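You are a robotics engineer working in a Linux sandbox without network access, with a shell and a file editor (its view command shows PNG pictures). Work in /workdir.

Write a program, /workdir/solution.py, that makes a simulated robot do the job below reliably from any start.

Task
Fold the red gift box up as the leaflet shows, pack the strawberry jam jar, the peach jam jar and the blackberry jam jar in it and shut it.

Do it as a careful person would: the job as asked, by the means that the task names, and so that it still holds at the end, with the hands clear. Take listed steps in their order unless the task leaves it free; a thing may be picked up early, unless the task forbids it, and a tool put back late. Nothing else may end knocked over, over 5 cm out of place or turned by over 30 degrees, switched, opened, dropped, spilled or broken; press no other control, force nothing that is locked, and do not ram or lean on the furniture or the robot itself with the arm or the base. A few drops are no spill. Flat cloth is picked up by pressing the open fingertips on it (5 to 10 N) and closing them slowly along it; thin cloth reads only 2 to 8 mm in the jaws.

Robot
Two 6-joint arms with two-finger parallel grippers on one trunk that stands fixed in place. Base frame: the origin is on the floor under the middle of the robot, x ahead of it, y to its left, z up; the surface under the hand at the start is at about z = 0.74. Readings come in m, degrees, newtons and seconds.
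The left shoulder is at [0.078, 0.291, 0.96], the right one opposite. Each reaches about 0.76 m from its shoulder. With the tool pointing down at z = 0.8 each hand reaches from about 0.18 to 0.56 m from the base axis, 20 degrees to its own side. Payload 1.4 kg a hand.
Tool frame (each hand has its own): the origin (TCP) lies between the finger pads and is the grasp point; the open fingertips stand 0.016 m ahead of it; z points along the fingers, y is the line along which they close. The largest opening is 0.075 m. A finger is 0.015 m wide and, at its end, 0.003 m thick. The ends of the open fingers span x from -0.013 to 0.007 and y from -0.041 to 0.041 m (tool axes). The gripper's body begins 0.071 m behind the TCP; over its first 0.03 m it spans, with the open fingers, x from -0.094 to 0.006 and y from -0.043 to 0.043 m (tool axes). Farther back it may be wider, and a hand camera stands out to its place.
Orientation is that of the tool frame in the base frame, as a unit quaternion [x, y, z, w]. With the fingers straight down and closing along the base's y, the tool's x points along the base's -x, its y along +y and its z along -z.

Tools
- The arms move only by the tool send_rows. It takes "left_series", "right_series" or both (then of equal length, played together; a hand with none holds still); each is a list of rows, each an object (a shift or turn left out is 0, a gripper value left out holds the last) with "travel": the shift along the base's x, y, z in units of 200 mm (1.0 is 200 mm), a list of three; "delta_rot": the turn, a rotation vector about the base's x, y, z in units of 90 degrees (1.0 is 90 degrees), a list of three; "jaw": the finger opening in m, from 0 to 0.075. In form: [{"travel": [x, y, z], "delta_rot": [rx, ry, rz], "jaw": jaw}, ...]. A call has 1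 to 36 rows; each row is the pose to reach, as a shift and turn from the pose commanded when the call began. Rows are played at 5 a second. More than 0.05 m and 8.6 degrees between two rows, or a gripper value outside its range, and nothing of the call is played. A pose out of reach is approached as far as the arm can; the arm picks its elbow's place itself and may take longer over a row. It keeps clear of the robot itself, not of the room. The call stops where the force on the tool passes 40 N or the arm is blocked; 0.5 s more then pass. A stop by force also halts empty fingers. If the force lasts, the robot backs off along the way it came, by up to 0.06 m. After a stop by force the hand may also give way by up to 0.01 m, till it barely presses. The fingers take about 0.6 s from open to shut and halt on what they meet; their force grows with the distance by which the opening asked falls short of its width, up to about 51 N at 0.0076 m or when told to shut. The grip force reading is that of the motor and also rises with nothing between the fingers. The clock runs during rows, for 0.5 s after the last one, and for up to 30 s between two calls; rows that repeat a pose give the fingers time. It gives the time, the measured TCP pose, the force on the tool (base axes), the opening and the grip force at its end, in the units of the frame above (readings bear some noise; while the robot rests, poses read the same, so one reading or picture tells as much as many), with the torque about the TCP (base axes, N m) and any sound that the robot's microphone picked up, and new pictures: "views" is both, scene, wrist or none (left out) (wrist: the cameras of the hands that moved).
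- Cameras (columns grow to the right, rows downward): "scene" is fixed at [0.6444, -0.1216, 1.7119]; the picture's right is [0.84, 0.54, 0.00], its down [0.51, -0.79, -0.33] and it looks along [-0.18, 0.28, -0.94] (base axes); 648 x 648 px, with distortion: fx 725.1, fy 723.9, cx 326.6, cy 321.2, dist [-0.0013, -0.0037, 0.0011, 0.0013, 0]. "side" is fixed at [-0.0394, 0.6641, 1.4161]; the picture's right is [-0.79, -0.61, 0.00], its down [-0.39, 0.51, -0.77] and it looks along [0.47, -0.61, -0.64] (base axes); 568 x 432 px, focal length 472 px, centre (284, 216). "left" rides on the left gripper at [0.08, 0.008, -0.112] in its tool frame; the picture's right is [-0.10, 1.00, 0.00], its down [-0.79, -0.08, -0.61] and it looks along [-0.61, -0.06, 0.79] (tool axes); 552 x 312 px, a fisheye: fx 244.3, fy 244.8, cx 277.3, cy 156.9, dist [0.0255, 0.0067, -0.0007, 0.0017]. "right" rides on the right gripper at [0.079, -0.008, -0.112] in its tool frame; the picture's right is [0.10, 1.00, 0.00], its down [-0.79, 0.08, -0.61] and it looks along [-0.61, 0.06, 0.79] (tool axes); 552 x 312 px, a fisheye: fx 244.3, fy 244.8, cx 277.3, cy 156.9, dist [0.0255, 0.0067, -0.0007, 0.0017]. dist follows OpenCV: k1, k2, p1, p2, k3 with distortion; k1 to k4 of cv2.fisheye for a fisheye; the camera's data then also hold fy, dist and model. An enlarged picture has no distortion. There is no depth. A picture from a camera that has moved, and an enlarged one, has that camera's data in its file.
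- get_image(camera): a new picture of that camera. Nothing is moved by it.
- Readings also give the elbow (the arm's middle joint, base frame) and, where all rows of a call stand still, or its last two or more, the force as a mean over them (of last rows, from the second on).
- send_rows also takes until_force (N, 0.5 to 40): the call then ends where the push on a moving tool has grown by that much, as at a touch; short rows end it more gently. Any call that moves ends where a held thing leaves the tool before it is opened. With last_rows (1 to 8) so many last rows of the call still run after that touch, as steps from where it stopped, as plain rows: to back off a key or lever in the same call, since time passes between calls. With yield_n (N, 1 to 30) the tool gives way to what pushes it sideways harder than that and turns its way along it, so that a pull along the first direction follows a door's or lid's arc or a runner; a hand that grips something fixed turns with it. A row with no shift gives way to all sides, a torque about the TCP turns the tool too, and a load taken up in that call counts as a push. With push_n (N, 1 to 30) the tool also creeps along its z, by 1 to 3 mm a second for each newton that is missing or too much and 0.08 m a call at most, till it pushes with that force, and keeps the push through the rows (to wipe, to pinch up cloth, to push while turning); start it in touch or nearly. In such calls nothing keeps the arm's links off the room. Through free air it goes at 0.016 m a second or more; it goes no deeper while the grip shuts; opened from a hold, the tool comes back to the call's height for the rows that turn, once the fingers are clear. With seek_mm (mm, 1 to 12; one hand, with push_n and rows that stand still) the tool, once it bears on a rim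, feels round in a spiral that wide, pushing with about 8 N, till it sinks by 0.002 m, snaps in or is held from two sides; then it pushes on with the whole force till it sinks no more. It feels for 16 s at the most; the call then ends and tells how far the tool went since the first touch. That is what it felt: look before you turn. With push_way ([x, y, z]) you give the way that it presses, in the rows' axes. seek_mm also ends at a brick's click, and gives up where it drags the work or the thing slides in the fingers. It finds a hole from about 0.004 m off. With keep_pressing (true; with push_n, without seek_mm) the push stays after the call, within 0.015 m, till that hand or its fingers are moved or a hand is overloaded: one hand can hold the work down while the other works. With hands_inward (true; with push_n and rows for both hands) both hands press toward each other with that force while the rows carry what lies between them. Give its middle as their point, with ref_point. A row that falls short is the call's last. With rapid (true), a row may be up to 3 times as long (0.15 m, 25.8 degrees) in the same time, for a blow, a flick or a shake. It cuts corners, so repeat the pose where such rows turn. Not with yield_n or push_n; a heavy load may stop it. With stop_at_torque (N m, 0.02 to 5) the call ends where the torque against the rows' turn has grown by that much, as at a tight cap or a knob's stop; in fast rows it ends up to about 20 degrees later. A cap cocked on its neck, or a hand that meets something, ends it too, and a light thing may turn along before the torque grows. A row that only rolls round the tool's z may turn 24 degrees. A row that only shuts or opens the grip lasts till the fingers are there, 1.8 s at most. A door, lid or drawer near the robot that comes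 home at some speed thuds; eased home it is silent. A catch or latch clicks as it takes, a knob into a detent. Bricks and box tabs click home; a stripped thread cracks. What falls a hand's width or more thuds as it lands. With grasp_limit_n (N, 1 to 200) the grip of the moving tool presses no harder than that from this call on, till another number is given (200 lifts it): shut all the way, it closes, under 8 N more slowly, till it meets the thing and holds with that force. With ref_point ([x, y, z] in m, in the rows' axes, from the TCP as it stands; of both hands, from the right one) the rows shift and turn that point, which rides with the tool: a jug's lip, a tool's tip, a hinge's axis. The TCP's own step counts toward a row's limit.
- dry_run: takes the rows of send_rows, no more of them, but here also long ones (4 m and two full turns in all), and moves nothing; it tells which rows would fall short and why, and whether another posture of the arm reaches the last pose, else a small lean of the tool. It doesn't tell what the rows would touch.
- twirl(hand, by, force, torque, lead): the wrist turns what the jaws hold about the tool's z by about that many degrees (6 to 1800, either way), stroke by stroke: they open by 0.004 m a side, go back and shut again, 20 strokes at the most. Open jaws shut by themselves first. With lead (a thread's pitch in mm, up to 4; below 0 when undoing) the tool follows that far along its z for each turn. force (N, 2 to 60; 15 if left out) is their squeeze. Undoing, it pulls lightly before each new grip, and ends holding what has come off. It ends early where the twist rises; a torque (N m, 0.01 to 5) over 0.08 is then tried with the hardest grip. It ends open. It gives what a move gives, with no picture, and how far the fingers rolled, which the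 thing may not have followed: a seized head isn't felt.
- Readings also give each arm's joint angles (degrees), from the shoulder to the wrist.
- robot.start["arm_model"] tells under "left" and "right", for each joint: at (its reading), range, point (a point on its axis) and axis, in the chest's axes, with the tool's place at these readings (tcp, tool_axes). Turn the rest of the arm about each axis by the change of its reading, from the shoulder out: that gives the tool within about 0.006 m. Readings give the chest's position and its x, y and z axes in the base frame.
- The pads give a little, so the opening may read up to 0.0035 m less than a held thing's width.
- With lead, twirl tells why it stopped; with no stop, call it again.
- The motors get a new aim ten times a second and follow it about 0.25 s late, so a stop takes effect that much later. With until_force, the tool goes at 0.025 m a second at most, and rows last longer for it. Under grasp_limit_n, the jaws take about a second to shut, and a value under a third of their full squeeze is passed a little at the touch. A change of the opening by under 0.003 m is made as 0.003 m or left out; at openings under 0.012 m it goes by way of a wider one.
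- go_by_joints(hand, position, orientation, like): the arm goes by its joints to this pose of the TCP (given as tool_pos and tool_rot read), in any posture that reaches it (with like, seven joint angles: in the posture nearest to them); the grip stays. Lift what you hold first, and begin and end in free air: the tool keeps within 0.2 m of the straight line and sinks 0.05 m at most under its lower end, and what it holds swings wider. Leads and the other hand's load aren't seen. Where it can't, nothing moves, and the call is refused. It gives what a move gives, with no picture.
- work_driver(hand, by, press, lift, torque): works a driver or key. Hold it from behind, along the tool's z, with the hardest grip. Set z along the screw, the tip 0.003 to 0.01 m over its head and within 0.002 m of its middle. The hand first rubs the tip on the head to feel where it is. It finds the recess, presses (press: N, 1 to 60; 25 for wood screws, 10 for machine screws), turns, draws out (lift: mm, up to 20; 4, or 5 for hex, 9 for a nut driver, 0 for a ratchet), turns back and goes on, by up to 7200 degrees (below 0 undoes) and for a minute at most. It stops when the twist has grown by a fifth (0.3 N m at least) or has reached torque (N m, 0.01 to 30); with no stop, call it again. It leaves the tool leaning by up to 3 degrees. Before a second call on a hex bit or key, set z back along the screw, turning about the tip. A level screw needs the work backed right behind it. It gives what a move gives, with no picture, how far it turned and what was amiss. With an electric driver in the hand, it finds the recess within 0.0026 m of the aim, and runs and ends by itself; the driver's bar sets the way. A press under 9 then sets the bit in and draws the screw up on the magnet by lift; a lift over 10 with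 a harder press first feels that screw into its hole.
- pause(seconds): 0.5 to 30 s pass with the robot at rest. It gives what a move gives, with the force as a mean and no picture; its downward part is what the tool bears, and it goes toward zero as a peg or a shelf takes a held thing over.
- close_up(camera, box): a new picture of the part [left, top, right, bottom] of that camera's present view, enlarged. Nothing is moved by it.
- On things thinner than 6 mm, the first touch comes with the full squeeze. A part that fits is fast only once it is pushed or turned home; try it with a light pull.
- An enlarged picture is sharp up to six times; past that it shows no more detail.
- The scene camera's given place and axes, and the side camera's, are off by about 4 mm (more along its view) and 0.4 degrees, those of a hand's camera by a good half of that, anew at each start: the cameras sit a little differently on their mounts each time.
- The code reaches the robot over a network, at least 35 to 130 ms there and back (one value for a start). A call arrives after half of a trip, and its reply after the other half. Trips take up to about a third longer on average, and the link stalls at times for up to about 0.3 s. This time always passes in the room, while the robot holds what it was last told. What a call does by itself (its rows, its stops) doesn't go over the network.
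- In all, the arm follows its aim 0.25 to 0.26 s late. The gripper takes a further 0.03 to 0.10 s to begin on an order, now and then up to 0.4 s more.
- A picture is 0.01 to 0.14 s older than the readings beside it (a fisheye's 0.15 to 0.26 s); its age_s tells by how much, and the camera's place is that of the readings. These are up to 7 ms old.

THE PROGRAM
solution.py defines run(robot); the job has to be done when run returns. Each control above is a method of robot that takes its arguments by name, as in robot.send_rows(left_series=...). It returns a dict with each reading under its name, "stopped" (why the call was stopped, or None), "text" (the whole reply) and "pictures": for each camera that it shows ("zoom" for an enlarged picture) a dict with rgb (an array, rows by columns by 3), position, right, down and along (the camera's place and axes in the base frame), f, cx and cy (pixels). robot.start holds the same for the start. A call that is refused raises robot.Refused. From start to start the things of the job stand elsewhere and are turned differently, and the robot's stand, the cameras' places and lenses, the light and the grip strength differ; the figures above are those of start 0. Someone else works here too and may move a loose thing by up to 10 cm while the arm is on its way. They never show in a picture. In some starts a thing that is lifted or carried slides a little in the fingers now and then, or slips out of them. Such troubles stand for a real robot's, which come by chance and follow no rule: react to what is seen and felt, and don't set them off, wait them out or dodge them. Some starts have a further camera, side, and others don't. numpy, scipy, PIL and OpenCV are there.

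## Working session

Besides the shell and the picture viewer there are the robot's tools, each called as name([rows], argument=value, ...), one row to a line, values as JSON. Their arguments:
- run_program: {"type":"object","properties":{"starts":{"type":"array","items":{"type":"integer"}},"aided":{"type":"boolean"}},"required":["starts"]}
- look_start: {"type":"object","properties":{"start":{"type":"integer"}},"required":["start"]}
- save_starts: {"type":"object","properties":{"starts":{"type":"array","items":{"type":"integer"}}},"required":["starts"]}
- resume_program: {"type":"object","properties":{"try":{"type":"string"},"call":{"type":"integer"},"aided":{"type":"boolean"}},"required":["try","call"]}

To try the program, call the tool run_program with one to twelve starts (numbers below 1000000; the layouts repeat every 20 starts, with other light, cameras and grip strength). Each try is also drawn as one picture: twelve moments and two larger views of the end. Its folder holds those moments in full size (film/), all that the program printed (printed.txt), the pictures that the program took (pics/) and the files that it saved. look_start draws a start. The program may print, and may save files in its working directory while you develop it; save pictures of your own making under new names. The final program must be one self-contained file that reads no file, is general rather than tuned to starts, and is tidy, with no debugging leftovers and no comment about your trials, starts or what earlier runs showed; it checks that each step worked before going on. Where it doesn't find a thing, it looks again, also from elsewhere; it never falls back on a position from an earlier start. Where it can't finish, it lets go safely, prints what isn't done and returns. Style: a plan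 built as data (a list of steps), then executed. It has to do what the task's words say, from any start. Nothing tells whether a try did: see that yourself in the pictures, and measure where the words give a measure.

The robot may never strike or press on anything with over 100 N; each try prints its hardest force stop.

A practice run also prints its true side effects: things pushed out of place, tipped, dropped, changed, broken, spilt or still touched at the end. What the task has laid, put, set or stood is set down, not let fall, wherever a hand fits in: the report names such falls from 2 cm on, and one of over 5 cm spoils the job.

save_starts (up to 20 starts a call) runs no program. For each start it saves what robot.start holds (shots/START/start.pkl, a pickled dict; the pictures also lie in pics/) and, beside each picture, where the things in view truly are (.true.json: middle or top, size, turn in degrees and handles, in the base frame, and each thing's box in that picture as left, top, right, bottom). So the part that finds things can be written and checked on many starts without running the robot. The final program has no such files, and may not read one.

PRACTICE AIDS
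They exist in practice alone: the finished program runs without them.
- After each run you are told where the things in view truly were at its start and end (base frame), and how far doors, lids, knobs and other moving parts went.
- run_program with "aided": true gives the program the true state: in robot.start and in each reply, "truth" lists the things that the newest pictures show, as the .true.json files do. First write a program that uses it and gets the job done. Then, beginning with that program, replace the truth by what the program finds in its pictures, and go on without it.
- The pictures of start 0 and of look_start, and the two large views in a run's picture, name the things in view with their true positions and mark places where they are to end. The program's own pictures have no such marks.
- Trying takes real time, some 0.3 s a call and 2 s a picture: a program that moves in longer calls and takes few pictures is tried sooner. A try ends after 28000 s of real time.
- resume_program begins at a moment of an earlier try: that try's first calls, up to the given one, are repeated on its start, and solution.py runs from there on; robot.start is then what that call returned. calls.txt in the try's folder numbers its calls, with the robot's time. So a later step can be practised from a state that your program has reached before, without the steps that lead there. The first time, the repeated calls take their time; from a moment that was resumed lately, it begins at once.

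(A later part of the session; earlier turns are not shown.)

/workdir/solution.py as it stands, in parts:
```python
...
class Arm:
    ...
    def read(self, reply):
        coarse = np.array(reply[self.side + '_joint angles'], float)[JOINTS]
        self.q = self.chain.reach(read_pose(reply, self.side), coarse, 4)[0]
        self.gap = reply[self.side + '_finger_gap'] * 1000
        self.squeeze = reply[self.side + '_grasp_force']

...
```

```bash
cd /workdir; for f in src/*.py; do b=$(basename $f); if [ $b != k_pack.py ]; then diff -u /tmp/src104/$b $f; fi; done; cat dev/x7.py; cat dev/mk.sh
```

```text
--- /tmp/src104/d_vision.py	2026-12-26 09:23:51.222752097 +0000
+++ src/d_vision.py	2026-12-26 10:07:10.329253422 +0000
@@ -276,3 +276,8 @@
     return trials[norm((inside - outside).mean(1), axis=1).argmax()]
 
 
+def jar_frame(middle, azimuth, tip):
+    """The frame of a jar whose lid is tipped by tip degrees toward azimuth."""
+    return pose(rot(Z, azimuth) @ rot(Y, tip), middle)
+
+
--- /tmp/src104/g_job.py	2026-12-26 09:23:51.222822287 +0000
+++ src/g_job.py	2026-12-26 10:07:10.326339540 +0000
@@ -35,6 +35,7 @@
         self.shunned = []           # places at which an arm turned out to have too little room
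         self.holds = {}             # how each hand is holding the box
         self.jar = None             # the jar in the right hand, and the aim at which it was taken
+        self.stands = {}            # where each jar's lid was before the work began
         self.packed = {}            # the middles of the lids of the jars in the box, in the box frame
         self.working = None         # the hand that last went to work
         self.done = set()           # the steps that have run to their end
--- /tmp/src104/h_survey.py	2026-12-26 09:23:51.222699927 +0000
+++ src/h_survey.py	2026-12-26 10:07:10.326821940 +0000
@@ -13,6 +13,7 @@
     job.scene_fix = T @ inv(zoom.T)
     for name in LID_HUES:
         job.look_for_jar(name)
+    job.stands = dict(job.room.jars)
     view = job.view('scene')
     sights.append((view, job.arms_in(view)))
     blank = widened(view.draw(frames(FLAT, job.B)) != 0, 3)
--- /tmp/src104/i_walls.py	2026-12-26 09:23:51.222840857 +0000
+++ src/i_walls.py	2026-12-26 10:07:10.319101055 +0000
@@ -62,14 +62,17 @@
     return slope_of(panel, job.angles) > 12
 
 
-class Pinch(namedtuple('Pinch', 'panel x reach upright')):
-    """A grip on a flap, at x along the box and reach from the crease; upright is the tool's axes when it stands."""
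+class Pinch(namedtuple('Pinch', 'panel x reach upright steepest', defaults=(360,))):
+    """A grip on a flap, at x along the box and reach from the crease.
+
+    upright is the tool's axes when the flap stands; they turn with it as far as the slope steepest.
+    """
 
     def aim(self, angles, down=0, slope=None, off=0, jaw=0):
         crease, along, normal = face(self.panel, angles)
         slope = slope_of(self.panel, angles) if slope is None else slope
         return at(crease + self.x * X + self.reach * along + off * normal,
-                  rot(PANELS[self.panel].axis, slope - 90) @ self.upright, np.zeros(3), -down * Z, jaw)
+                  rot(PANELS[self.panel].axis, min(slope, self.steepest) - 90) @ self.upright, np.zeros(3), -down * Z, jaw)
 
     def astride(self, angles):
         slope = slope_of(self.panel, angles)
TRUE={}
def look_for_lying_jar(job,name):
    job.park('right'); spy=job.robot
    whole=job.view('scene'); J=TRUE[name].copy(); J[:3,3]=spy.raw[name][0]
    zoom=job.close_up(J[:3,3]+[[70,70,0],[-70,-70,0],[70,-70,0],[-70,70,0]])
    spy.k+=1
    pickle.dump(dict(name=name,J=J,raw=spy.raw[name],views=[(v.picture,v.T) for v in (whole,zoom)],arms=job.arms_in(whole),B=job.B,room=job.room.__dict__),open(f'lying{spy.k}.pkl','wb'))
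    spy.say('LYING',name,J[:3,3].round(),np.degrees(np.arctan2(J[1,2],J[0,2])).round(),spy.raw[name][1:])
    return J
Job.look_for_lying_jar=look_for_lying_jar
_see=Spy.see
def see(s,r):
    _see(s,r); s.__dict__.setdefault('raw',{})
    for t in r.get('truth',[]):
        if 'jam' in t['name'] and s.D is not None: s.raw[t['name'].split()[0]]=(apply(s.D,np.array(t['centre'])*1e3),t['tilt'],t['yaw'])
Spy.see=see
_move_jar=move_jar
def move_jar(job,way,start,goal):
    job.robot.say('MOVE',np.round(way[1].T[:3,2],2),np.round(way[1].T[:3,0],2),'to',goal[:3,2].round(2)); _move_jar(job,way,start,goal); TRUE[NAME[0]]=goal
NAME=[0]
def run(robot):
    spy=Spy(robot); job=Job(spy); rng=np.random.default_rng(int(abs(robot.start['right_tool_pos'][0]*1e4)))
    work_through(job,PLAN[0][:2]); job.so_far_so_good=lambda:True
    for name in rng.permutation(list(SLOTS))[:2]:
      try:
        NAME[0]=name; top=job.forget_jar(name); spy.say('## lay',name)
        ways=[beside_jar(38,1),beside_jar(52,-1)]
        c=[(w,jar_frame(top-17.5*Z,a,0)) for w in ways for a in range(0,360,20)]
        way,start=max(c,key=lambda c:room_at_jar(job,*c)+rng.uniform(0,1))
        off=np.r_[rng.uniform(-10,10,2),0] if rng.uniform()<.5 else np.array([0,-75,-3])
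        goal=max((jar_frame(top+off-14*Z,a,90) for a in range(0,360,10)),key=lambda J:min(4,room_at_jar(job,way,J))+rng.uniform(0,1))
        spy.say('rooms',room_at_jar(job,way,start),room_at_jar(job,way,goal))
        move_jar(job,way,start,goal)
        if rng.uniform()<.5:
            start=job.look_for_lying_jar(name)
            c=[(beside_jar(t,s),jar_frame(start[:3,3],a,90)) for t in (80,100) for s in (-1,1) for a in range(0,360,30)]
            way,goal=max(c,key=lambda c:min(3,room_at_jar(job,c[0],start),room_at_jar(job,*c))+rng.uniform(0,1))
            move_jar(job,way,start,goal)
        for _ in range(2):
            spy.say('## stand up'); stand_up(job,name)
            if TRUE[name][2,2]>.9: break
        job.park('right'); job.look_for_jar(name); spy.say('RESULT',name,spy.raw[name][1],(spy.raw[name][0]+17.5*Z-top).round())
      except Trouble as t: spy.say('TROUBLE',t); print(t); job.recover()
cd /workdir; cat src/[a-y]_*.py dev/aid.py dev/$1.py > solution.py
```

```bash
cd /workdir; sh dev/mk.sh x7; python -c "import ast;ast.parse(open('solution.py').read())"; cat src/d_vision.py | sed -n 1,283p
```

```text
# ---------------------------------------------------------------- pictures

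def hues(rgb):
    """How much redder than green, and how much greener than blue."""
    r, g, b = np.moveaxis(rgb, -1, 0)
    return (r - g) / (r + g + 10), (g - b) / (g + b + 10)


def is_red(rgb):
    warm, yellow = hues(rgb)
    return (warm > 0.27) & (yellow < 0.72 * warm) & (rgb[..., 0] > 22)


def is_buff(rgb):
    """The colour of the table, and of the card's cut edges."""
    warm, yellow = hues(rgb)
    return (warm < 0.22) & (yellow > 0.06) & (rgb[..., 1] > 30)


def widened(mask, pixels):
    return cv2.dilate(mask.astype('u1'), np.ones((2 * pixels + 1, 2 * pixels + 1))) > 0


def sample(image, pixels):
    pixels = np.asarray(pixels, 'f4')
    return cv2.remap(image.astype('f4'), pixels[..., 0], pixels[..., 1], cv2.INTER_LINEAR)


class View:
    """A picture and its camera's pose.  Its evidence tells how much each pixel speaks for red card."""

    def __init__(self, picture, T=None):
        self.picture, self.is_on_hand = picture, picture.get('model') == 'fisheye'
        self.T = camera_pose(picture) if T is None else T
        self.rgb = cv2.GaussianBlur(picture['rgb'].astype('f4'), (0, 0), 0.8)
        red = is_red(self.rgb).astype('f4')
        thin = cv2.morphologyEx(red, cv2.MORPH_CLOSE, np.ones((7, 7) if self.is_on_hand else (9, 9))) > red
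        self.evidence = np.where(thin, -1.5, red - is_buff(self.rgb))
        self.size = np.array(self.evidence.shape[::-1])
        self.hidden = np.zeros(self.evidence.shape, 'u1')

    def project(self, points, T=None):
        p, T = self.picture, self.T if T is None else T
        d = (np.reshape(points, (-1, 3)) - T[:3, 3]) @ T[:3, :3]
        k = p.get('dist')
        if self.is_on_hand:
            r = np.hypot(d[:, 0], d[:, 1]) + 1e-9
            t = np.arctan2(r, d[:, 2])
            xy = d[:, :2] * (t * np.polyval([*k[3::-1], 1], np.minimum(t * t, 2.5)) / r)[:, None]
        else:
            xy = d[:, :2] / np.maximum(d[:, 2:], 1)
            if k is not None:
                x, y = xy.T
                r2 = np.minimum(x * x + y * y, 2)
                g = 1 + r2 * (k[0] + r2 * k[1])
                xy = np.c_[x * g + 2 * k[2] * x * y + k[3] * (r2 + 2 * x * x),
                           y * g + k[2] * (r2 + 2 * y * y) + 2 * k[3] * x * y]
        return (xy * [p['f'], p.get('fy', p['f'])] + [p['cx'], p['cy']]).reshape(*np.shape(points)[:-1], 2)

    def hide(self, points):
        """Note that something with these corners is in the way."""
        if len(points):
            cv2.fillConvexPoly(self.hidden, cv2.convexHull(self.project(points).astype('i4')), 1)
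            self.evidence[(self.hidden > 0) & (self.evidence < 0)] = 0

    def doubt(self, mask):
        """Within the mask, take for the table only what plainly has its colour."""
        plain = (hues(self.rgb)[1] > 0.115) & (self.rgb[..., 1] > 60)
        self.evidence[mask & (self.evidence == -1) & ~plain] = 0

    def from_above(self, image, xs, ys, z):
        """The image as a map of the level plane at z; index it by [x, y]."""
        gx, gy = np.meshgrid(xs, ys, indexing='ij')
        return sample(image, self.project(np.stack([gx, gy, np.full(gx.shape, z)], -1)))

    def rims(self, placed):
        """The rims on the card's near and far faces, which way round they run, and where its thickness shows."""
        T = np.array(list(placed.values()))[OWNER]
        ends, normal = RIM @ T[:, :3, :3].swapaxes(1, 2) + T[:, None, :3, 3], T[:, :3, 2]
        sight = self.T[:3, 3] - ends[:, 0]
        side = np.sign((sight * normal).sum(1))
        up = (normal * side[:, None] * CARD / 2)[:, None]
        return ends + up, ends - up, side, ((sight * np.cross(ends[:, 1] - ends[:, 0], normal)).sum(1) > 0) & ~PRINTED

    def draw(self, placed):
        """What the camera would see: 1 + a panel's number where that is red, the negative where it is pale."""
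        near, far, side, shows = self.rims(placed)
        quads = np.clip(self.project(np.hstack([near, far[:, ::-1]])) * 8, -2e4, 2e4).round().astype('i4')
        distance = np.bincount(OWNER, norm(near[:, 0] - self.T[:3, 3], axis=1)) / np.bincount(OWNER)
        distance[0] = np.inf
        labels = np.zeros(self.evidence.shape, 'i2')
        for k in np.argsort(-distance).tolist():
            own = OWNER == k
            cv2.fillPoly(labels, quads[own & shows & ~CUT], k + 1, shift=3)
            cv2.fillPoly(labels, quads[own & shows & CUT], -k - 1, shift=3)
            cv2.fillPoly(labels, quads[None, own & ~PRINTED, 0], k + 1, shift=3)
            if (own & PRINTED & (side < 0)).any():
                cv2.fillPoly(labels, quads[None, PRINTED, 0], -k - 1, shift=3)
        return labels

    def likeness(self, placed):
        return self.evidence[self.draw(placed) > 0].sum()

    def borders(self, placed):
        """Where red should end in the picture: the panels, the pieces of rim, and the normals out of the red."""
        labels, (near, far, side, shows) = self.draw(placed), self.rims(placed)
        which = np.r_[np.flatnonzero(CUT | ~shows), np.flatnonzero(shows)]
        ends = np.vstack([near[CUT | ~shows], far[shows]])
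        way = side[which] * np.r_[np.ones((CUT | ~shows).sum()), np.where(CUT[shows], -1, 1)]
        pixels = self.project(ends)
        along = pixels[:, 1] - pixels[:, 0]
        normals = unit(along)[:, ::-1] * [-1, 1] * way[:, None]
        across = (pixels.mean(1)[:, None] + normals[:, None] * np.array([-3, -1.2, 1.5, 2.5])[:, None]).round()
        seen = labels[tuple(np.clip(across, 0, self.size - 1).astype(int).T[::-1])].T
        good = ((seen[:, :2] > 0).all(1) & (seen[:, 2:] <= 0).all(1) & (abs(seen[:, 1:3]).T == OWNER[which] + 1).any(0)
                & (abs(across - self.size / 2) < self.size / 2 - 2).all((1, 2)) & (norm(along, axis=1) > 2))
        return OWNER[which[good]], ends[good], normals[good]

    def find_borders(self, ends, normals, reach, T=None):
        """Look along the normals for where red card ends; tells also where it is found, and where it should be."""
        steps, rows = np.arange(-reach - 3, reach + 3.01, 0.5), np.arange(len(ends))
        pixels = self.project(ends, T)
        colours = np.mean([sample(self.rgb, (pixels[:, 0] * t + pixels[:, 1] * (1 - t))[:, None]
                                  + normals[:, None] * steps[:, None]) for t in (0.1, 0.3, 0.5, 0.7, 0.9)], axis=0)
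        redness, red, buff = colours[..., 0] - colours[..., 1], is_red(colours), is_buff(colours)
        drop = (redness[:, 5:-7] - redness[:, 7:-5]) / (abs(redness[:, :-12]) + 8)
        score = np.where(red[:, 1:-11] & (buff[:, 10:-2] | buff[:, 12:]), drop * (1 - 0.3 * abs(steps[6:-6]) / reach), 0)
        best = np.clip(score.argmax(1), 1, score.shape[1] - 2)
        before, peak, after = (drop[rows, best + k] for k in (-1, 0, 1))
        nudge = 0.25 * (before - after) / np.minimum(before - 2 * peak + after, -1e-6)
        clear = ~sample(self.hidden, pixels).any(1)
        found = clear & (score[rows, best] > 0.08) & (abs(nudge) < 0.8)
        beside = pixels.mean(1)[:, None] + normals[:, None] * [[-2.5], [2.5]]
        in_sight = clear & (sample(self.evidence != 0, beside) > 0.5).all(1)
        return self.project(ends.mean(1), T) + normals * (steps[6 + best] + nudge)[:, None], found, in_sight


def colour_gains(picture):
    """What to multiply a camera's colours by, so that the table shows in its plain colour."""
    view, xs, ys = View(picture), np.arange(250, 600, 5.0), np.arange(-250, 480, 5.0)
    colours = view.from_above(view.rgb, xs, ys, TABLE).reshape(-1, 3)
    colours = colours[is_buff(colours)]
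    table = np.median(colours[colours[:, 1] > np.percentile(colours[:, 1], 30)], axis=0)
    return np.array([1.14, 1, 0.74]) * table[1] / table


def locate_camera(view, B, reaches, spread):
    """The camera's true pose, from the outline of the flat blank at B; also how many edge points agree."""
    x, (_, ends, normals) = np.zeros(6), view.borders(frames(FLAT, B))
    for reach in reaches:
        if len(ends) < 30:
            return view.T, 0
        seen, found, _ = view.find_borders(ends, normals, reach, view.T @ twist(x))
        if found.sum() < 30:
            return view.T, 0

        def misses(x):
            return ((view.project(ends.mean(1), view.T @ twist(x)) - seen) * normals).sum(1)[found]
        x, miss, _ = solve_robustly(misses, x, reach / 5, spread)
    return view.T @ twist(x), int((abs(miss) < 0.6).sum())


def search_box(view, angles, around=None):
    """The rough place (x, y, yaw) of the box with these folds, anywhere on the table or around a place."""
    cell, size = 5, 321
    centre = np.array([400.0, 150.0]) if around is None else around[:2]
    xs, ys = (c + cell * (np.arange(size) - size // 2) for c in centre)
    evidence = view.from_above(view.evidence, xs, ys, TABLE)
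    reach = 70 if around is None else 28
    best = (-np.inf, None)
    for yaw in np.arange(-180, 180, 4.0) if around is None else around[2] + np.arange(-48, 49, 4.0):
        shape = view.from_above(view.draw(frames(angles, on_table(*centre, yaw))) > 0, xs[90:-90], ys[90:-90], TABLE)
        score = cv2.matchTemplate(evidence, shape, cv2.TM_CCORR)[90 - reach:91 + reach, 90 - reach:91 + reach]
        cells = np.unravel_index(score.argmax(), score.shape)
        if score.max() > best[0]:
            best = (score.max(), np.r_[centre + cell * (np.array(cells) - reach), yaw])
    return best[1]


class Fit:
    """The box's place and folds, fitted to pictures.

    doubts gives each fold's spread; former gives what a fold was before it was worked on, as it may still be so.
    """

    def __init__(self, views, place, angles, doubts, former):
        self.views, self.names = views, list(angles)
        self.mean = self.x = np.r_[place, list(angles.values())]
        self.spread = np.r_[12, 12, 6, [doubts[name] for name in angles]]
        one = np.eye(len(self.x))
        for k in (0, 1, 2, 0, 1):
            self.scan(one[k] * self.spread, [0.15, 0.3, 0.5, 0.75, 1, 1.4])
        self.refine(6, 4)
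        undone = np.r_[0, 0, 0, [former.get(name, angle) - angle for name, angle in angles.items()]]
        for root in ('front', 'back', 'outerL', 'outerR'):
            self.scan(undone * [False, False, False, *(root in lineage(name) for name in angles)],
                      np.linspace(0.2, 1, 5), both_ways=False)
        for k in np.flatnonzero(self.spread[3:] > 5) + 3:
            self.scan(one[k] * (self.mean + undone - self.x) * (undone != 0), np.linspace(0.1, 1, 10), both_ways=False)
            self.scan(one[k] * self.spread, [0.3, 0.6, 0.9, 1.3, 1.8])
        self.refine(6, 4, 3)

    def shape(self, x):
        return dict(zip(self.names, x[3:])), on_table(*x[:3])

    def scan(self, way, amounts, both_ways=True):
        """Try changes of the unknowns along a way, and keep the one at which the red areas match best."""
        def worth(x):
            return (sum(view.likeness(frames(*self.shape(x))) for view in self.views)
                    - 90 * np.log1p(((x - self.mean) / self.spread) ** 2).sum())
        if way.any():
            self.x = max(self.x + np.outer([0, *amounts, *(-a for a in amounts if both_ways)], way), key=worth)

    def refine(self, *reaches):
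        """Least squares on the borders of the red; notes the share of them that are found, and what stays in doubt.

        The last three unknowns are a small shift of a hand's camera.
        """
        hangs_on = np.array([[name in lineage(panel) for name in self.names] for panel in PANELS])
        count, spread = len(self.x), np.r_[self.spread, 1, 1, 1]
        for reach in reaches:
            start, (angles, B) = np.r_[self.x, 0, 0, 0], self.shape(self.x)
            placed, rows, in_sight = frames(angles, B), [np.zeros((0, count + 5))], 0
            for view in self.views:
                panels, ends, normals = view.borders(placed)
                if not len(ends):
                    continue
                slack = reach * (1.7 if view.is_on_hand else 1)
                seen, found, visible = view.find_borders(ends, normals, np.round(slack))
                points = ends.mean(1)
                motions = [X + 0 * points, Y + 0 * points, np.cross(Z, points - B[:3, 3]) * np.radians(1)]
                for k, name in enumerate(self.names):
                    T, panel = placed[name], PANELS[name]
                    swing = np.cross(T[:3, :3] @ panel.axis, points - apply(T, panel.crease))
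                    motions.append(swing * np.radians(1) * hangs_on[panels, k, None])
                motions += [axis * view.is_on_hand + 0 * points for axis in (X, Y, Z)]
                u = view.project(points)
                slopes = ((view.project(points + np.array(motions) / 10) - u) * normals).sum(2).T * 10
                rows.append(np.c_[((u - seen) * normals).sum(1), np.full(len(u), slack / 4), slopes][found])
                in_sight += (visible | found).sum()
            miss, scale, slopes = np.split(np.vstack(rows), [1, 2], axis=1)
            mean = np.r_[np.where(abs(self.x - self.mean) < 2 * self.spread, self.mean, self.x), 0, 0, 0]
            x, miss, doubts = solve_robustly(lambda x: miss[:, 0] + slopes @ (x - start), start, scale[:, 0], spread, mean)
            self.x = x[:count]
        self.angles, self.B = self.shape(self.x)
        self.share, self.doubts = len(miss) / max(in_sight, 25), dict(zip(self.names, doubts[3:]))


JAR_WIDTH, JAR_HEIGHT = 42.0, 35.0
LID_HUES = {'strawberry': (-12, 39), 'peach': (41, 88), 'blackberry': (-120, -15)}


def find_lid(view, name, around, reach):
    """The middle of a jar's dotted lid, at the height of the point around and within reach of it; or None."""
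    xs, ys = (c + np.arange(-reach - 26, reach + 27.0) for c in around[:2])
    rgb = view.from_above(view.picture['rgb'], xs, ys, around[2])
    light = cv2.GaussianBlur(np.log(rgb[..., 1:].sum(2) + 20), (0, 0), 1.1)
    xx, yy, xy = (cv2.Sobel(light, -1, *order) / 4 for order in ((2, 0), (0, 2), (1, 1)))
    dots = -(xx + yy) / 2 - 1.5 * np.hypot((xx - yy) / 2, xy) > 0.010
    dotted = cv2.dilate(dots.astype('f4'), cv2.getStructuringElement(cv2.MORPH_ELLIPSE, (5, 5)))
    colour = cv2.GaussianBlur(rgb, (0, 0), 3)
    warm, yellow = hues(colour)
    hued = (np.digitize(np.degrees(np.arctan2(yellow, warm)), LID_HUES[name]) == 1) & (np.hypot(warm, yellow) > 0.05)
    lit = colour[..., 1:].sum(2) > 24       # the grain on shaded card looks like dots
    radius = np.hypot(*np.mgrid[-26:27, -26:27])
    disc, ring = radius < 20, abs(radius - 24) < 2.5
    kernel = disc / disc.sum() - 0.3 * ring / ring.sum()
    score = cv2.matchTemplate(dotted * hued * lit, kernel.astype('f4'), cv2.TM_CCORR)
    if score.max() < 0.5:
        return None
    middle = around + np.r_[np.unravel_index(score.argmax(), score.shape), reach] - reach
    away = unit((middle - view.T[:3, 3]) * [1, 1, 0])
    ways = np.array([rot(Z, angle) @ away for angle in range(-110, 111, 5)])
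    trials = middle + np.array(list(product(np.arange(-3, 3.1, 0.5), np.arange(-3, 3.1, 0.5), [0])))
    inside, outside = (sample(view.rgb, view.project(trials[:, None] + r * ways)) for r in (19.8, 22.2))
    return trials[norm((inside - outside).mean(1), axis=1).argmax()]


def jar_frame(middle, azimuth, tip):
    """The frame of a jar whose lid is tipped by tip degrees toward azimuth."""
    return pose(rot(Z, azimuth) @ rot(Y, tip), middle)
```

run_program(starts=[300,301,302,303,304,305], aided=true)

```text
start 300: the program ran to its end; ended at 234 s after 107 calls; force stops 0; side effects: none; picture: runs/105_start300/film.png
truly, at the start (base frame, m): red gift box middle [0.411, 0.134, 0.741], turned -24.0 degrees; strawberry jam jar middle [0.351, -0.158, 0.761], turned -77.0 degrees; red gift box inside top [0.413, 0.138, 0.743], turned -24.0 degrees; peach jam jar middle [0.424, -0.141, 0.761], turned -77.0 degrees; blackberry jam jar middle [0.497, -0.125, 0.761], turned -77.0 degrees; red gift box left front ear middle [0.283, 0.111, 0.741], turned to -0.0 degrees (shut 90.0, open 0.0); red gift box front wall middle [0.38, 0.066, 0.741], turned to 0.0 degrees (shut 90.0, open 0.0); red gift box left outer wall middle [0.301, 0.183, 0.741], turned to -0.0 degrees (shut 90.0, open 0.0); red gift box left wall top middle [0.272, 0.197, 0.741], turned to -0.0 degrees (shut 90.0, open 0.0); tasting jar tray middle [0.424, -0.141, 0.746], turned -77.0 degrees; red gift box left inner wall middle [0.243, 0.21, 0.741], turned to -0.0 degrees (shut 90.0, open 0.0); red gift box left back ear middle [0.343, 0.246, 0.741], turned to 0.0 degrees (shut 90.0, open 0.0); red gift box back wall middle [0.442, 0.203, 0.741], turned to -0.0 degrees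 (shut 90.0, open 0.0); red gift box right front ear middle [0.479, 0.023, 0.741], turned to -0.0 degrees (shut 90.0, open 0.0); red gift box right outer wall middle [0.52, 0.085, 0.741], turned to -0.0 degrees (shut 90.0, open 0.0); red gift box left lid wing middle [0.381, 0.311, 0.741], turned to 0.0 degrees (shut 90.0, open 0.0)
truly, at the end (base frame, m): red gift box middle [0.411, 0.134, 0.741], turned -24.0 degrees; strawberry jam jar middle [0.351, -0.158, 0.761], turned -77.0 degrees; red gift box inside top [0.413, 0.138, 0.743], turned -24.0 degrees; peach jam jar middle [0.423, -0.138, 0.761], turned -69.0 degrees; blackberry jam jar middle [0.495, -0.127, 0.764], turned -150.0 degrees; red gift box left lid wing middle [0.381, 0.311, 0.741], turned to 0.0 degrees (shut 90.0, open 0.0); red gift box left back ear middle [0.343, 0.246, 0.741], turned to 0.0 degrees (shut 90.0, open 0.0); red gift box left inner wall middle [0.243, 0.21, 0.741], turned to -0.0 degrees (shut 90.0, open 0.0); red gift box tuck flap middle [0.501, 0.335, 0.741], turned to -0.0 degrees (shut 90.0, open 0.0); red gift box left wall top middle [0.272, 0.197, 0.741], turned to -0.0 degrees (shut 90.0, open 0.0); red gift box lid middle [0.472, 0.271, 0.741], turned to -0.0 degrees (shut 90.0, open 0.0); red gift box left outer wall middle [0.301, 0.183, 0.741], turned to -0.0 degrees (shut 90.0, open 0.0)
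truly, parts that move: red gift box left front ear turns from 90 (shut) to 0 (open) degrees: -0 at the start, -0 to -0 on the way, -0 at the end; red gift box front wall turns from 90 (shut) to 0 (open) degrees: 0 at the start, 0 to 0 on the way, 0 at the end; red gift box left outer wall turns from 90 (shut) to 0 (open) degrees: -0 at the start, -0 to -0 on the way, -0 at the end; red gift box left wall top turns from 90 (shut) to 0 (open) degrees: -0 at the start, -0 to -0 on the way, -0 at the end; red gift box left inner wall turns from 90 (shut) to 0 (open) degrees: -0 at the start, -0 to -0 on the way, -0 at the end; red gift box left back ear turns from 90 (shut) to 0 (open) degrees: 0 at the start, 0 to 0 on the way, 0 at the end; red gift box back wall turns from 90 (shut) to 0 (open) degrees: -0 at the start, -0 to -0 on the way, -0 at the end; red gift box right front ear turns from 90 (shut) to 0 (open) degrees: -0 at the start, -0 to -0 on the way, -0 at the end
the blackberry jam jar is not in sight

start 301: the program ran to its end; ended at 332 s after 151 calls; force stops 0; side effects: none; picture: runs/105_start301/film.png
truly, at the start (base frame, m): red gift box middle [0.367, 0.307, 0.741], turned -71.0 degrees; strawberry jam jar middle [0.284, -0.089, 0.761], turned -83.0 degrees; red gift box inside top [0.371, 0.308, 0.743], turned -71.0 degrees; peach jam jar middle [0.358, -0.079, 0.761], turned -83.0 degrees; blackberry jam jar middle [0.432, -0.069, 0.761], turned -83.0 degrees; red gift box front wall middle [0.296, 0.282, 0.741], turned to 0.0 degrees (shut 90.0, open 0.0); red gift box right front ear middle [0.333, 0.181, 0.741], turned to -0.0 degrees (shut 90.0, open 0.0); red gift box left front ear middle [0.261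, 0.383, 0.741], turned to -0.0 degrees (shut 90.0, open 0.0); red gift box right outer wall middle [0.407, 0.194, 0.741], turned to -0.0 degrees (shut 90.0, open 0.0); red gift box left outer wall middle [0.327, 0.42, 0.741], turned to -0.0 degrees (shut 90.0, open 0.0); red gift box back wall middle [0.438, 0.332, 0.741], turned to -0.0 degrees (shut 90.0, open 0.0); red gift box right wall top middle [0.418, 0.163, 0.741], turned to -0.0 degrees (shut 90.0, open 0.0); red gift box left wall top middle [0.316, 0.45, 0.741], turned to -0.0 degrees (shut 90.0, open 0.0); red gift box right back ear middle [0.473, 0.23, 0.741], turned to 0.0 degrees (shut 90.0, open 0.0); red gift box right inner wall middle [0.428, 0.134, 0.741], turned to -0.0 degrees (shut 90.0, open 0.0); red gift box left back ear middle [0.401, 0.433, 0.741], turned to 0.0 degrees (shut 90.0, open 0.0)
truly, at the end (base frame, m): red gift box middle [0.367, 0.307, 0.741], turned -71.0 degrees; strawberry jam jar middle [0.284, -0.089, 0.761], turned -83.0 degrees; red gift box inside top [0.371, 0.308, 0.743], turned -71.0 degrees; peach jam jar middle [0.345, -0.081, 0.765], turned -167.0 degrees; blackberry jam jar middle [0.431, -0.069, 0.764], turned 29.0 degrees; red gift box left inner wall middle [0.306, 0.48, 0.741], turned to -0.0 degrees (shut 90.0, open 0.0); red gift box left wall top middle [0.316, 0.45, 0.741], turned to -0.0 degrees (shut 90.0, open 0.0); red gift box left outer wall middle [0.327, 0.42, 0.741], turned to -0.0 degrees (shut 90.0, open 0.0); red gift box left front ear middle [0.261, 0.383, 0.741], turned to -0.0 degrees (shut 90.0, open 0.0); red gift box left back ear middle [0.401, 0.433, 0.741], turned to 0.0 degrees (shut 90.0, open 0.0); red gift box left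 lid wing middle [0.474, 0.451, 0.741], turned to 0.0 degrees (shut 90.0, open 0.0); red gift box front wall middle [0.296, 0.282, 0.741], turned to 0.0 degrees (shut 90.0, open 0.0); red gift box back wall middle [0.438, 0.332, 0.741], turned to -0.0 degrees (shut 90.0, open 0.0); red gift box lid middle [0.508, 0.357, 0.741], turned to -0.0 degrees (shut 90.0, open 0.0); red gift box right front ear middle [0.333, 0.181, 0.741], turned to -0.0 degrees (shut 90.0, open 0.0)
truly, parts that move: red gift box front wall turns from 90 (shut) to 0 (open) degrees: 0 at the start, 0 to 0 on the way, 0 at the end; red gift box right front ear turns from 90 (shut) to 0 (open) degrees: -0 at the start, -0 to -0 on the way, -0 at the end; red gift box left front ear turns from 90 (shut) to 0 (open) degrees: -0 at the start, -0 to -0 on the way, -0 at the end; red gift box right outer wall turns from 90 (shut) to 0 (open) degrees: -0 at the start, -0 to -0 on the way, -0 at the end; red gift box left outer wall turns from 90 (shut) to 0 (open) degrees: -0 at the start, -0 to -0 on the way, -0 at the end; red gift box back wall turns from 90 (shut) to 0 (open) degrees: -0 at the start, -0 to -0 on the way, -0 at the end; red gift box right wall top turns from 90 (shut) to 0 (open) degrees: -0 at the start, -0 to -0 on the way, -0 at the end; red gift box left wall top turns from 90 (shut) to 0 (open) degrees: -0 at the start, -0 to -0 on the way, -0 at the end
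the blackberry jam jar is not in sight
the peach jam jar is not in sight

start 302: the program ran to its end; ended at 171 s after 76 calls; force stops 0; side effects: none; picture: runs/105_start302/film.png
truly, at the start (base frame, m): red gift box middle [0.44, 0.172, 0.741], turned -67.0 degrees; strawberry jam jar middle [0.418, -0.182, 0.761], turned -86.0 degrees; red gift box inside top [0.444, 0.174, 0.743], turned -67.0 degrees; peach jam jar middle [0.493, -0.178, 0.761], turned -86.0 degrees; blackberry jam jar middle [0.568, -0.173, 0.761], turned -86.0 degrees; red gift box front wall middle [0.371, 0.143, 0.741], turned to 0.0 degrees (shut 90.0, open 0.0); red gift box left front ear middle [0.33, 0.243, 0.741], turned to -0.0 degrees (shut 90.0, open 0.0); tasting jar tray middle [0.493, -0.178, 0.746], turned -86.0 degrees; red gift box right front ear middle [0.414, 0.045, 0.741], turned to -0.0 degrees (shut 90.0, open 0.0); red gift box left outer wall middle [0.393, 0.283, 0.741], turned to -0.0 degrees (shut 90.0, open 0.0); red gift box left wall top middle [0.381, 0.313, 0.741], turned to -0.0 degrees (shut 90.0, open 0.0); red gift box right outer wall middle [0.487, 0.062, 0.741], turned to -0.0 degrees (shut 90.0, open 0.0); red gift box left inner wall middle [0.368, 0.342, 0.741], turned to -0.0 degrees (shut 90.0, open 0.0); red gift box back wall middle [0.51, 0.202, 0.741], turned to -0.0 degrees (shut 90.0, open 0.0); red gift box right wall top middle [0.5, 0.032, 0.741], turned to -0.0 degrees (shut 90.0, open 0.0); red gift box left back ear middle [0.466, 0.3, 0.741], turned to 0.0 degrees (shut 90.0, open 0.0)
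truly, at the end (base frame, m): red gift box middle [0.44, 0.172, 0.741], turned -67.0 degrees; strawberry jam jar middle [0.42, -0.183, 0.761], turned 68.0 degrees; red gift box inside top [0.444, 0.174, 0.743], turned -67.0 degrees; peach jam jar middle [0.494, -0.177, 0.761], turned -86.0 degrees; blackberry jam jar middle [0.573, -0.172, 0.765], turned -180.0 degrees; red gift box left inner wall middle [0.368, 0.342, 0.741], turned to -0.0 degrees (shut 90.0, open 0.0); red gift box left wall top middle [0.381, 0.313, 0.741], turned to -0.0 degrees (shut 90.0, open 0.0); red gift box left outer wall middle [0.393, 0.283, 0.741], turned to -0.0 degrees (shut 90.0, open 0.0); red gift box left front ear middle [0.33, 0.243, 0.741], turned to -0.0 degrees (shut 90.0, open 0.0); red gift box left back ear middle [0.466, 0.3, 0.741], turned to 0.0 degrees (shut 90.0, open 0.0)
truly, parts that move: red gift box front wall turns from 90 (shut) to 0 (open) degrees: 0 at the start, 0 to 0 on the way, 0 at the end; red gift box left front ear turns from 90 (shut) to 0 (open) degrees: -0 at the start, -0 to -0 on the way, -0 at the end; red gift box right front ear turns from 90 (shut) to 0 (open) degrees: -0 at the start, -0 to -0 on the way, -0 at the end; red gift box left outer wall turns from 90 (shut) to 0 (open) degrees: -0 at the start, -0 to -0 on the way, -0 at the end; red gift box left wall top turns from 90 (shut) to 0 (open) degrees: -0 at the start, -0 to -0 on the way, -0 at the end; red gift box right outer wall turns from 90 (shut) to 0 (open) degrees: -0 at the start, -0 to -0 on the way, -0 at the end; red gift box left inner wall turns from 90 (shut) to 0 (open) degrees: -0 at the start, -0 to -0 on the way, -0 at the end; red gift box back wall turns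 from 90 (shut) to 0 (open) degrees: -0 at the start, -0 to -0 on the way, -0 at the end
the blackberry jam jar lies where it cannot be taken

start 303: the program ran to its end; ended at 232 s after 96 calls; force stops 0; side effects: none; picture: runs/105_start303/film.png
truly, at the start (base frame, m): red gift box middle [0.404, 0.246, 0.741], turned -96.0 degrees; strawberry jam jar middle [0.33, -0.213, 0.761], turned -90.0 degrees; red gift box inside top [0.408, 0.246, 0.743], turned -96.0 degrees; peach jam jar middle [0.405, -0.214, 0.761], turned -90.0 degrees; blackberry jam jar middle [0.48, -0.215, 0.761], turned -90.0 degrees; red gift box right front ear middle [0.319, 0.147, 0.741], turned to -0.0 degrees (shut 90.0, open 0.0); tasting jar tray middle [0.405, -0.214, 0.746], turned -90.0 degrees; red gift box right outer wall middle [0.391, 0.127, 0.741], turned to -0.0 degrees (shut 90.0, open 0.0); red gift box right wall top middle [0.387, 0.095, 0.741], turned to -0.0 degrees (shut 90.0, open 0.0); red gift box right inner wall middle [0.384, 0.064, 0.741], turned to -0.0 degrees (shut 90.0, open 0.0); red gift box front wall middle [0.329, 0.254, 0.741], turned to 0.0 degrees (shut 90.0, open 0.0); red gift box right back ear middle [0.466, 0.131, 0.741], turned to 0.0 degrees (shut 90.0, open 0.0); red gift box back wall middle [0.479, 0.238, 0.741], turned to -0.0 degrees (shut 90.0, open 0.0); red gift box right lid wing middle [0.541, 0.13, 0.741], turned to 0.0 degrees (shut 90.0, open 0.0); red gift box left front ear middle [0.342, 0.361, 0.741], turned to -0.0 degrees (shut 90.0, open 0.0); red gift box left outer wall middle [0.417, 0.366, 0.741], turned to -0.0 degrees (shut 90.0, open 0.0)
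truly, at the end (base frame, m): red gift box middle [0.404, 0.246, 0.741], turned -96.0 degrees; strawberry jam jar middle [0.331, -0.214, 0.761], turned 28.0 degrees; red gift box inside top [0.408, 0.246, 0.743], turned -96.0 degrees; peach jam jar middle [0.402, -0.21, 0.761], turned 69.0 degrees; blackberry jam jar middle [0.48, -0.214, 0.761], turned -91.0 degrees; red gift box left front ear middle [0.342, 0.361, 0.741], turned to -0.0 degrees (shut 90.0, open 0.0); red gift box left inner wall middle [0.424, 0.429, 0.741], turned to -0.0 degrees (shut 90.0, open 0.0); red gift box left wall top middle [0.42, 0.398, 0.741], turned to -0.0 degrees (shut 90.0, open 0.0); red gift box left outer wall middle [0.417, 0.366, 0.741], turned to -0.0 degrees (shut 90.0, open 0.0); red gift box front wall middle [0.329, 0.254, 0.741], turned to 0.0 degrees (shut 90.0, open 0.0); red gift box left back ear middle [0.489, 0.345, 0.741], turned to 0.0 degrees (shut 90.0, open 0.0); tasting jar tray middle [0.405, -0.213, 0.746], turned -91.0 degrees
truly, parts that move: red gift box right front ear turns from 90 (shut) to 0 (open) degrees: -0 at the start, -0 to -0 on the way, -0 at the end; red gift box right outer wall turns from 90 (shut) to 0 (open) degrees: -0 at the start, -0 to -0 on the way, -0 at the end; red gift box right wall top turns from 90 (shut) to 0 (open) degrees: -0 at the start, -0 to -0 on the way, -0 at the end; red gift box right inner wall turns from 90 (shut) to 0 (open) degrees: -0 at the start, -0 to -0 on the way, -0 at the end; red gift box front wall turns from 90 (shut) to 0 (open) degrees: 0 at the start, 0 to 0 on the way, 0 at the end; red gift box right back ear turns from 90 (shut) to 0 (open) degrees: 0 at the start, 0 to 0 on the way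, 0 at the end; red gift box back wall turns from 90 (shut) to 0 (open) degrees: -0 at the start, -0 to -0 on the way, -0 at the end; red gift box right lid wing turns from 90 (shut) to 0 (open) degrees: 0 at the start, 0 to 0 on the way, 0 at the end

start 304: the program ran to its end; ended at 267 s after 118 calls; force stops 0; side effects: none; picture: runs/105_start304/film.png
truly, at the start (base frame, m): red gift box middle [0.374, 0.302, 0.741], turned -106.0 degrees; strawberry jam jar middle [0.367, -0.11, 0.761], turned -78.0 degrees; red gift box inside top [0.378, 0.301, 0.743], turned -106.0 degrees; peach jam jar middle [0.44, -0.095, 0.761], turned -78.0 degrees; blackberry jam jar middle [0.514, -0.08, 0.761], turned -78.0 degrees; red gift box right front ear middle [0.274, 0.218, 0.741], turned to -0.0 degrees (shut 90.0, open 0.0); red gift box right outer wall middle [0.342, 0.186, 0.741], turned to -0.0 degrees (shut 90.0, open 0.0); red gift box front wall middle [0.301, 0.322, 0.741], turned to 0.0 degrees (shut 90.0, open 0.0); red gift box right wall top middle [0.333, 0.155, 0.741], turned to -0.0 degrees (shut 90.0, open 0.0); red gift box right inner wall middle [0.324, 0.125, 0.741], turned to -0.0 degrees (shut 90.0, open 0.0); red gift box right back ear middle [0.416, 0.178, 0.741], turned to 0.0 degrees (shut 90.0, open 0.0); red gift box back wall middle [0.447, 0.281, 0.741], turned to -0.0 degrees (shut 90.0, open 0.0); red gift box left front ear middle [0.331, 0.425, 0.741], turned to -0.0 degrees (shut 90.0, open 0.0); red gift box left outer wall middle [0.406, 0.417, 0.741], turned to -0.0 degrees (shut 90.0, open 0.0); red gift box right lid wing middle [0.49, 0.165, 0.741], turned to 0.0 degrees (shut 90.0, open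 0.0); red gift box lid middle [0.518, 0.262, 0.741], turned to -0.0 degrees (shut 90.0, open 0.0)
truly, at the end (base frame, m): red gift box middle [0.374, 0.302, 0.741], turned -106.0 degrees; strawberry jam jar middle [0.367, -0.11, 0.761], turned -78.0 degrees; red gift box inside top [0.378, 0.301, 0.743], turned -106.0 degrees; peach jam jar middle [0.443, -0.091, 0.764], turned -110.0 degrees; blackberry jam jar middle [0.539, -0.168, 0.757], turned 54.0 degrees; red gift box left front ear middle [0.331, 0.425, 0.741], turned to -0.0 degrees (shut 90.0, open 0.0); red gift box left inner wall middle [0.423, 0.479, 0.741], turned to -0.0 degrees (shut 90.0, open 0.0); red gift box left wall top middle [0.415, 0.449, 0.741], turned to -0.0 degrees (shut 90.0, open 0.0); red gift box left outer wall middle [0.406, 0.417, 0.741], turned to -0.0 degrees (shut 90.0, open 0.0); red gift box front wall middle [0.301, 0.322, 0.741], turned to 0.0 degrees (shut 90.0, open 0.0); red gift box left back ear middle [0.474, 0.385, 0.741], turned to 0.0 degrees (shut 90.0, open 0.0); red gift box right front ear middle [0.274, 0.218, 0.741], turned to -0.0 degrees (shut 90.0, open 0.0); red gift box back wall middle [0.447, 0.281, 0.741], turned to -0.0 degrees (shut 90.0, open 0.0); red gift box left lid wing middle [0.544, 0.358, 0.741], turned to 0.0 degrees (shut 90.0, open 0.0); red gift box right outer wall middle [0.342, 0.186, 0.741], turned to -0.0 degrees (shut 90.0, open 0.0)
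truly, parts that move: red gift box right front ear turns from 90 (shut) to 0 (open) degrees: -0 at the start, -0 to -0 on the way, -0 at the end; red gift box right outer wall turns from 90 (shut) to 0 (open) degrees: -0 at the start, -0 to -0 on the way, -0 at the end; red gift box front wall turns from 90 (shut) to 0 (open) degrees: 0 at the start, 0 to 0 on the way, 0 at the end; red gift box right wall top turns from 90 (shut) to 0 (open) degrees: -0 at the start, -0 to -0 on the way, -0 at the end; red gift box right inner wall turns from 90 (shut) to 0 (open) degrees: -0 at the start, -0 to -0 on the way, -0 at the end; red gift box right back ear turns from 90 (shut) to 0 (open) degrees: 0 at the start, 0 to 0 on the way, 0 at the end; red gift box back wall turns from 90 (shut) to 0 (open) degrees: -0 at the start, -0 to -0 on the way, -0 at the end; red gift box left front ear turns from 90 (shut) to 0 (open) degrees: -0 at the start, -0 to -0 on the way, -0 at the end
the blackberry jam jar lies where it cannot be taken
the peach jam jar is not in sight

start 305: the program ran to its end; ended at 178 s after 76 calls; force stops 0; side effects: none; picture: runs/105_start305/film.png
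truly, at the start (base frame, m): red gift box middle [0.366, 0.132, 0.741], turned -64.0 degrees; strawberry jam jar middle [0.297, -0.133, 0.761], turned -98.0 degrees; red gift box inside top [0.37, 0.133, 0.743], turned -64.0 degrees; peach jam jar middle [0.371, -0.143, 0.761], turned -98.0 degrees; blackberry jam jar middle [0.445, -0.153, 0.761], turned -98.0 degrees; red gift box front wall middle [0.298, 0.099, 0.741], turned to 0.0 degrees (shut 90.0, open 0.0); red gift box left front ear middle [0.253, 0.197, 0.741], turned to -0.0 degrees (shut 90.0, open 0.0); tasting jar tray middle [0.371, -0.143, 0.746], turned -98.0 degrees; red gift box left outer wall middle [0.314, 0.24, 0.741], turned to -0.0 degrees (shut 90.0, open 0.0); red gift box left wall top middle [0.3, 0.269, 0.741], turned to -0.0 degrees (shut 90.0, open 0.0); red gift box back wall middle [0.434, 0.164, 0.741], turned to -0.0 degrees (shut 90.0, open 0.0); red gift box left back ear middle [0.386, 0.261, 0.741], turned to 0.0 degrees (shut 90.0, open 0.0); red gift box left inner wall middle [0.287, 0.297, 0.741], turned to -0.0 degrees (shut 90.0, open 0.0); red gift box right front ear middle [0.346, 0.003, 0.741], turned to -0.0 degrees (shut 90.0, open 0.0); red gift box right outer wall middle [0.418, 0.023, 0.741], turned to -0.0 degrees (shut 90.0, open 0.0); red gift box right inner wall middle [0.446, -0.034, 0.741], turned to -0.0 degrees (shut 90.0, open 0.0)
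truly, at the end (base frame, m): red gift box middle [0.366, 0.132, 0.741], turned -64.0 degrees; strawberry jam jar middle [0.297, -0.133, 0.761], turned -98.0 degrees; red gift box inside top [0.37, 0.133, 0.743], turned -64.0 degrees; peach jam jar middle [0.369, -0.143, 0.761], turned -71.0 degrees; blackberry jam jar middle [0.446, -0.152, 0.761], turned 172.0 degrees; red gift box left inner wall middle [0.287, 0.297, 0.741], turned to -0.0 degrees (shut 90.0, open 0.0); red gift box left wall top middle [0.3, 0.269, 0.741], turned to -0.0 degrees (shut 90.0, open 0.0); red gift box left outer wall middle [0.314, 0.24, 0.741], turned to -0.0 degrees (shut 90.0, open 0.0); red gift box left back ear middle [0.386, 0.261, 0.741], turned to 0.0 degrees (shut 90.0, open 0.0); red gift box left lid wing middle [0.457, 0.287, 0.741], turned to 0.0 degrees (shut 90.0, open 0.0); red gift box left front ear middle [0.253, 0.197, 0.741], turned to -0.0 degrees (shut 90.0, open 0.0)
truly, parts that move: red gift box front wall turns from 90 (shut) to 0 (open) degrees: 0 at the start, 0 to 0 on the way, 0 at the end; red gift box left front ear turns from 90 (shut) to 0 (open) degrees: -0 at the start, -0 to -0 on the way, -0 at the end; red gift box left outer wall turns from 90 (shut) to 0 (open) degrees: -0 at the start, -0 to -0 on the way, -0 at the end; red gift box left wall top turns from 90 (shut) to 0 (open) degrees: -0 at the start, -0 to -0 on the way, -0 at the end; red gift box back wall turns from 90 (shut) to 0 (open) degrees: -0 at the start, -0 to -0 on the way, -0 at the end; red gift box left back ear turns from 90 (shut) to 0 (open) degrees: 0 at the start, 0 to 0 on the way, 0 at the end; red gift box left inner wall turns from 90 (shut) to 0 (open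) degrees: -0 at the start, -0 to -0 on the way, -0 at the end; red gift box right front ear turns from 90 (shut) to 0 (open) degrees: -0 at the start, -0 to -0 on the way, -0 at the end
```

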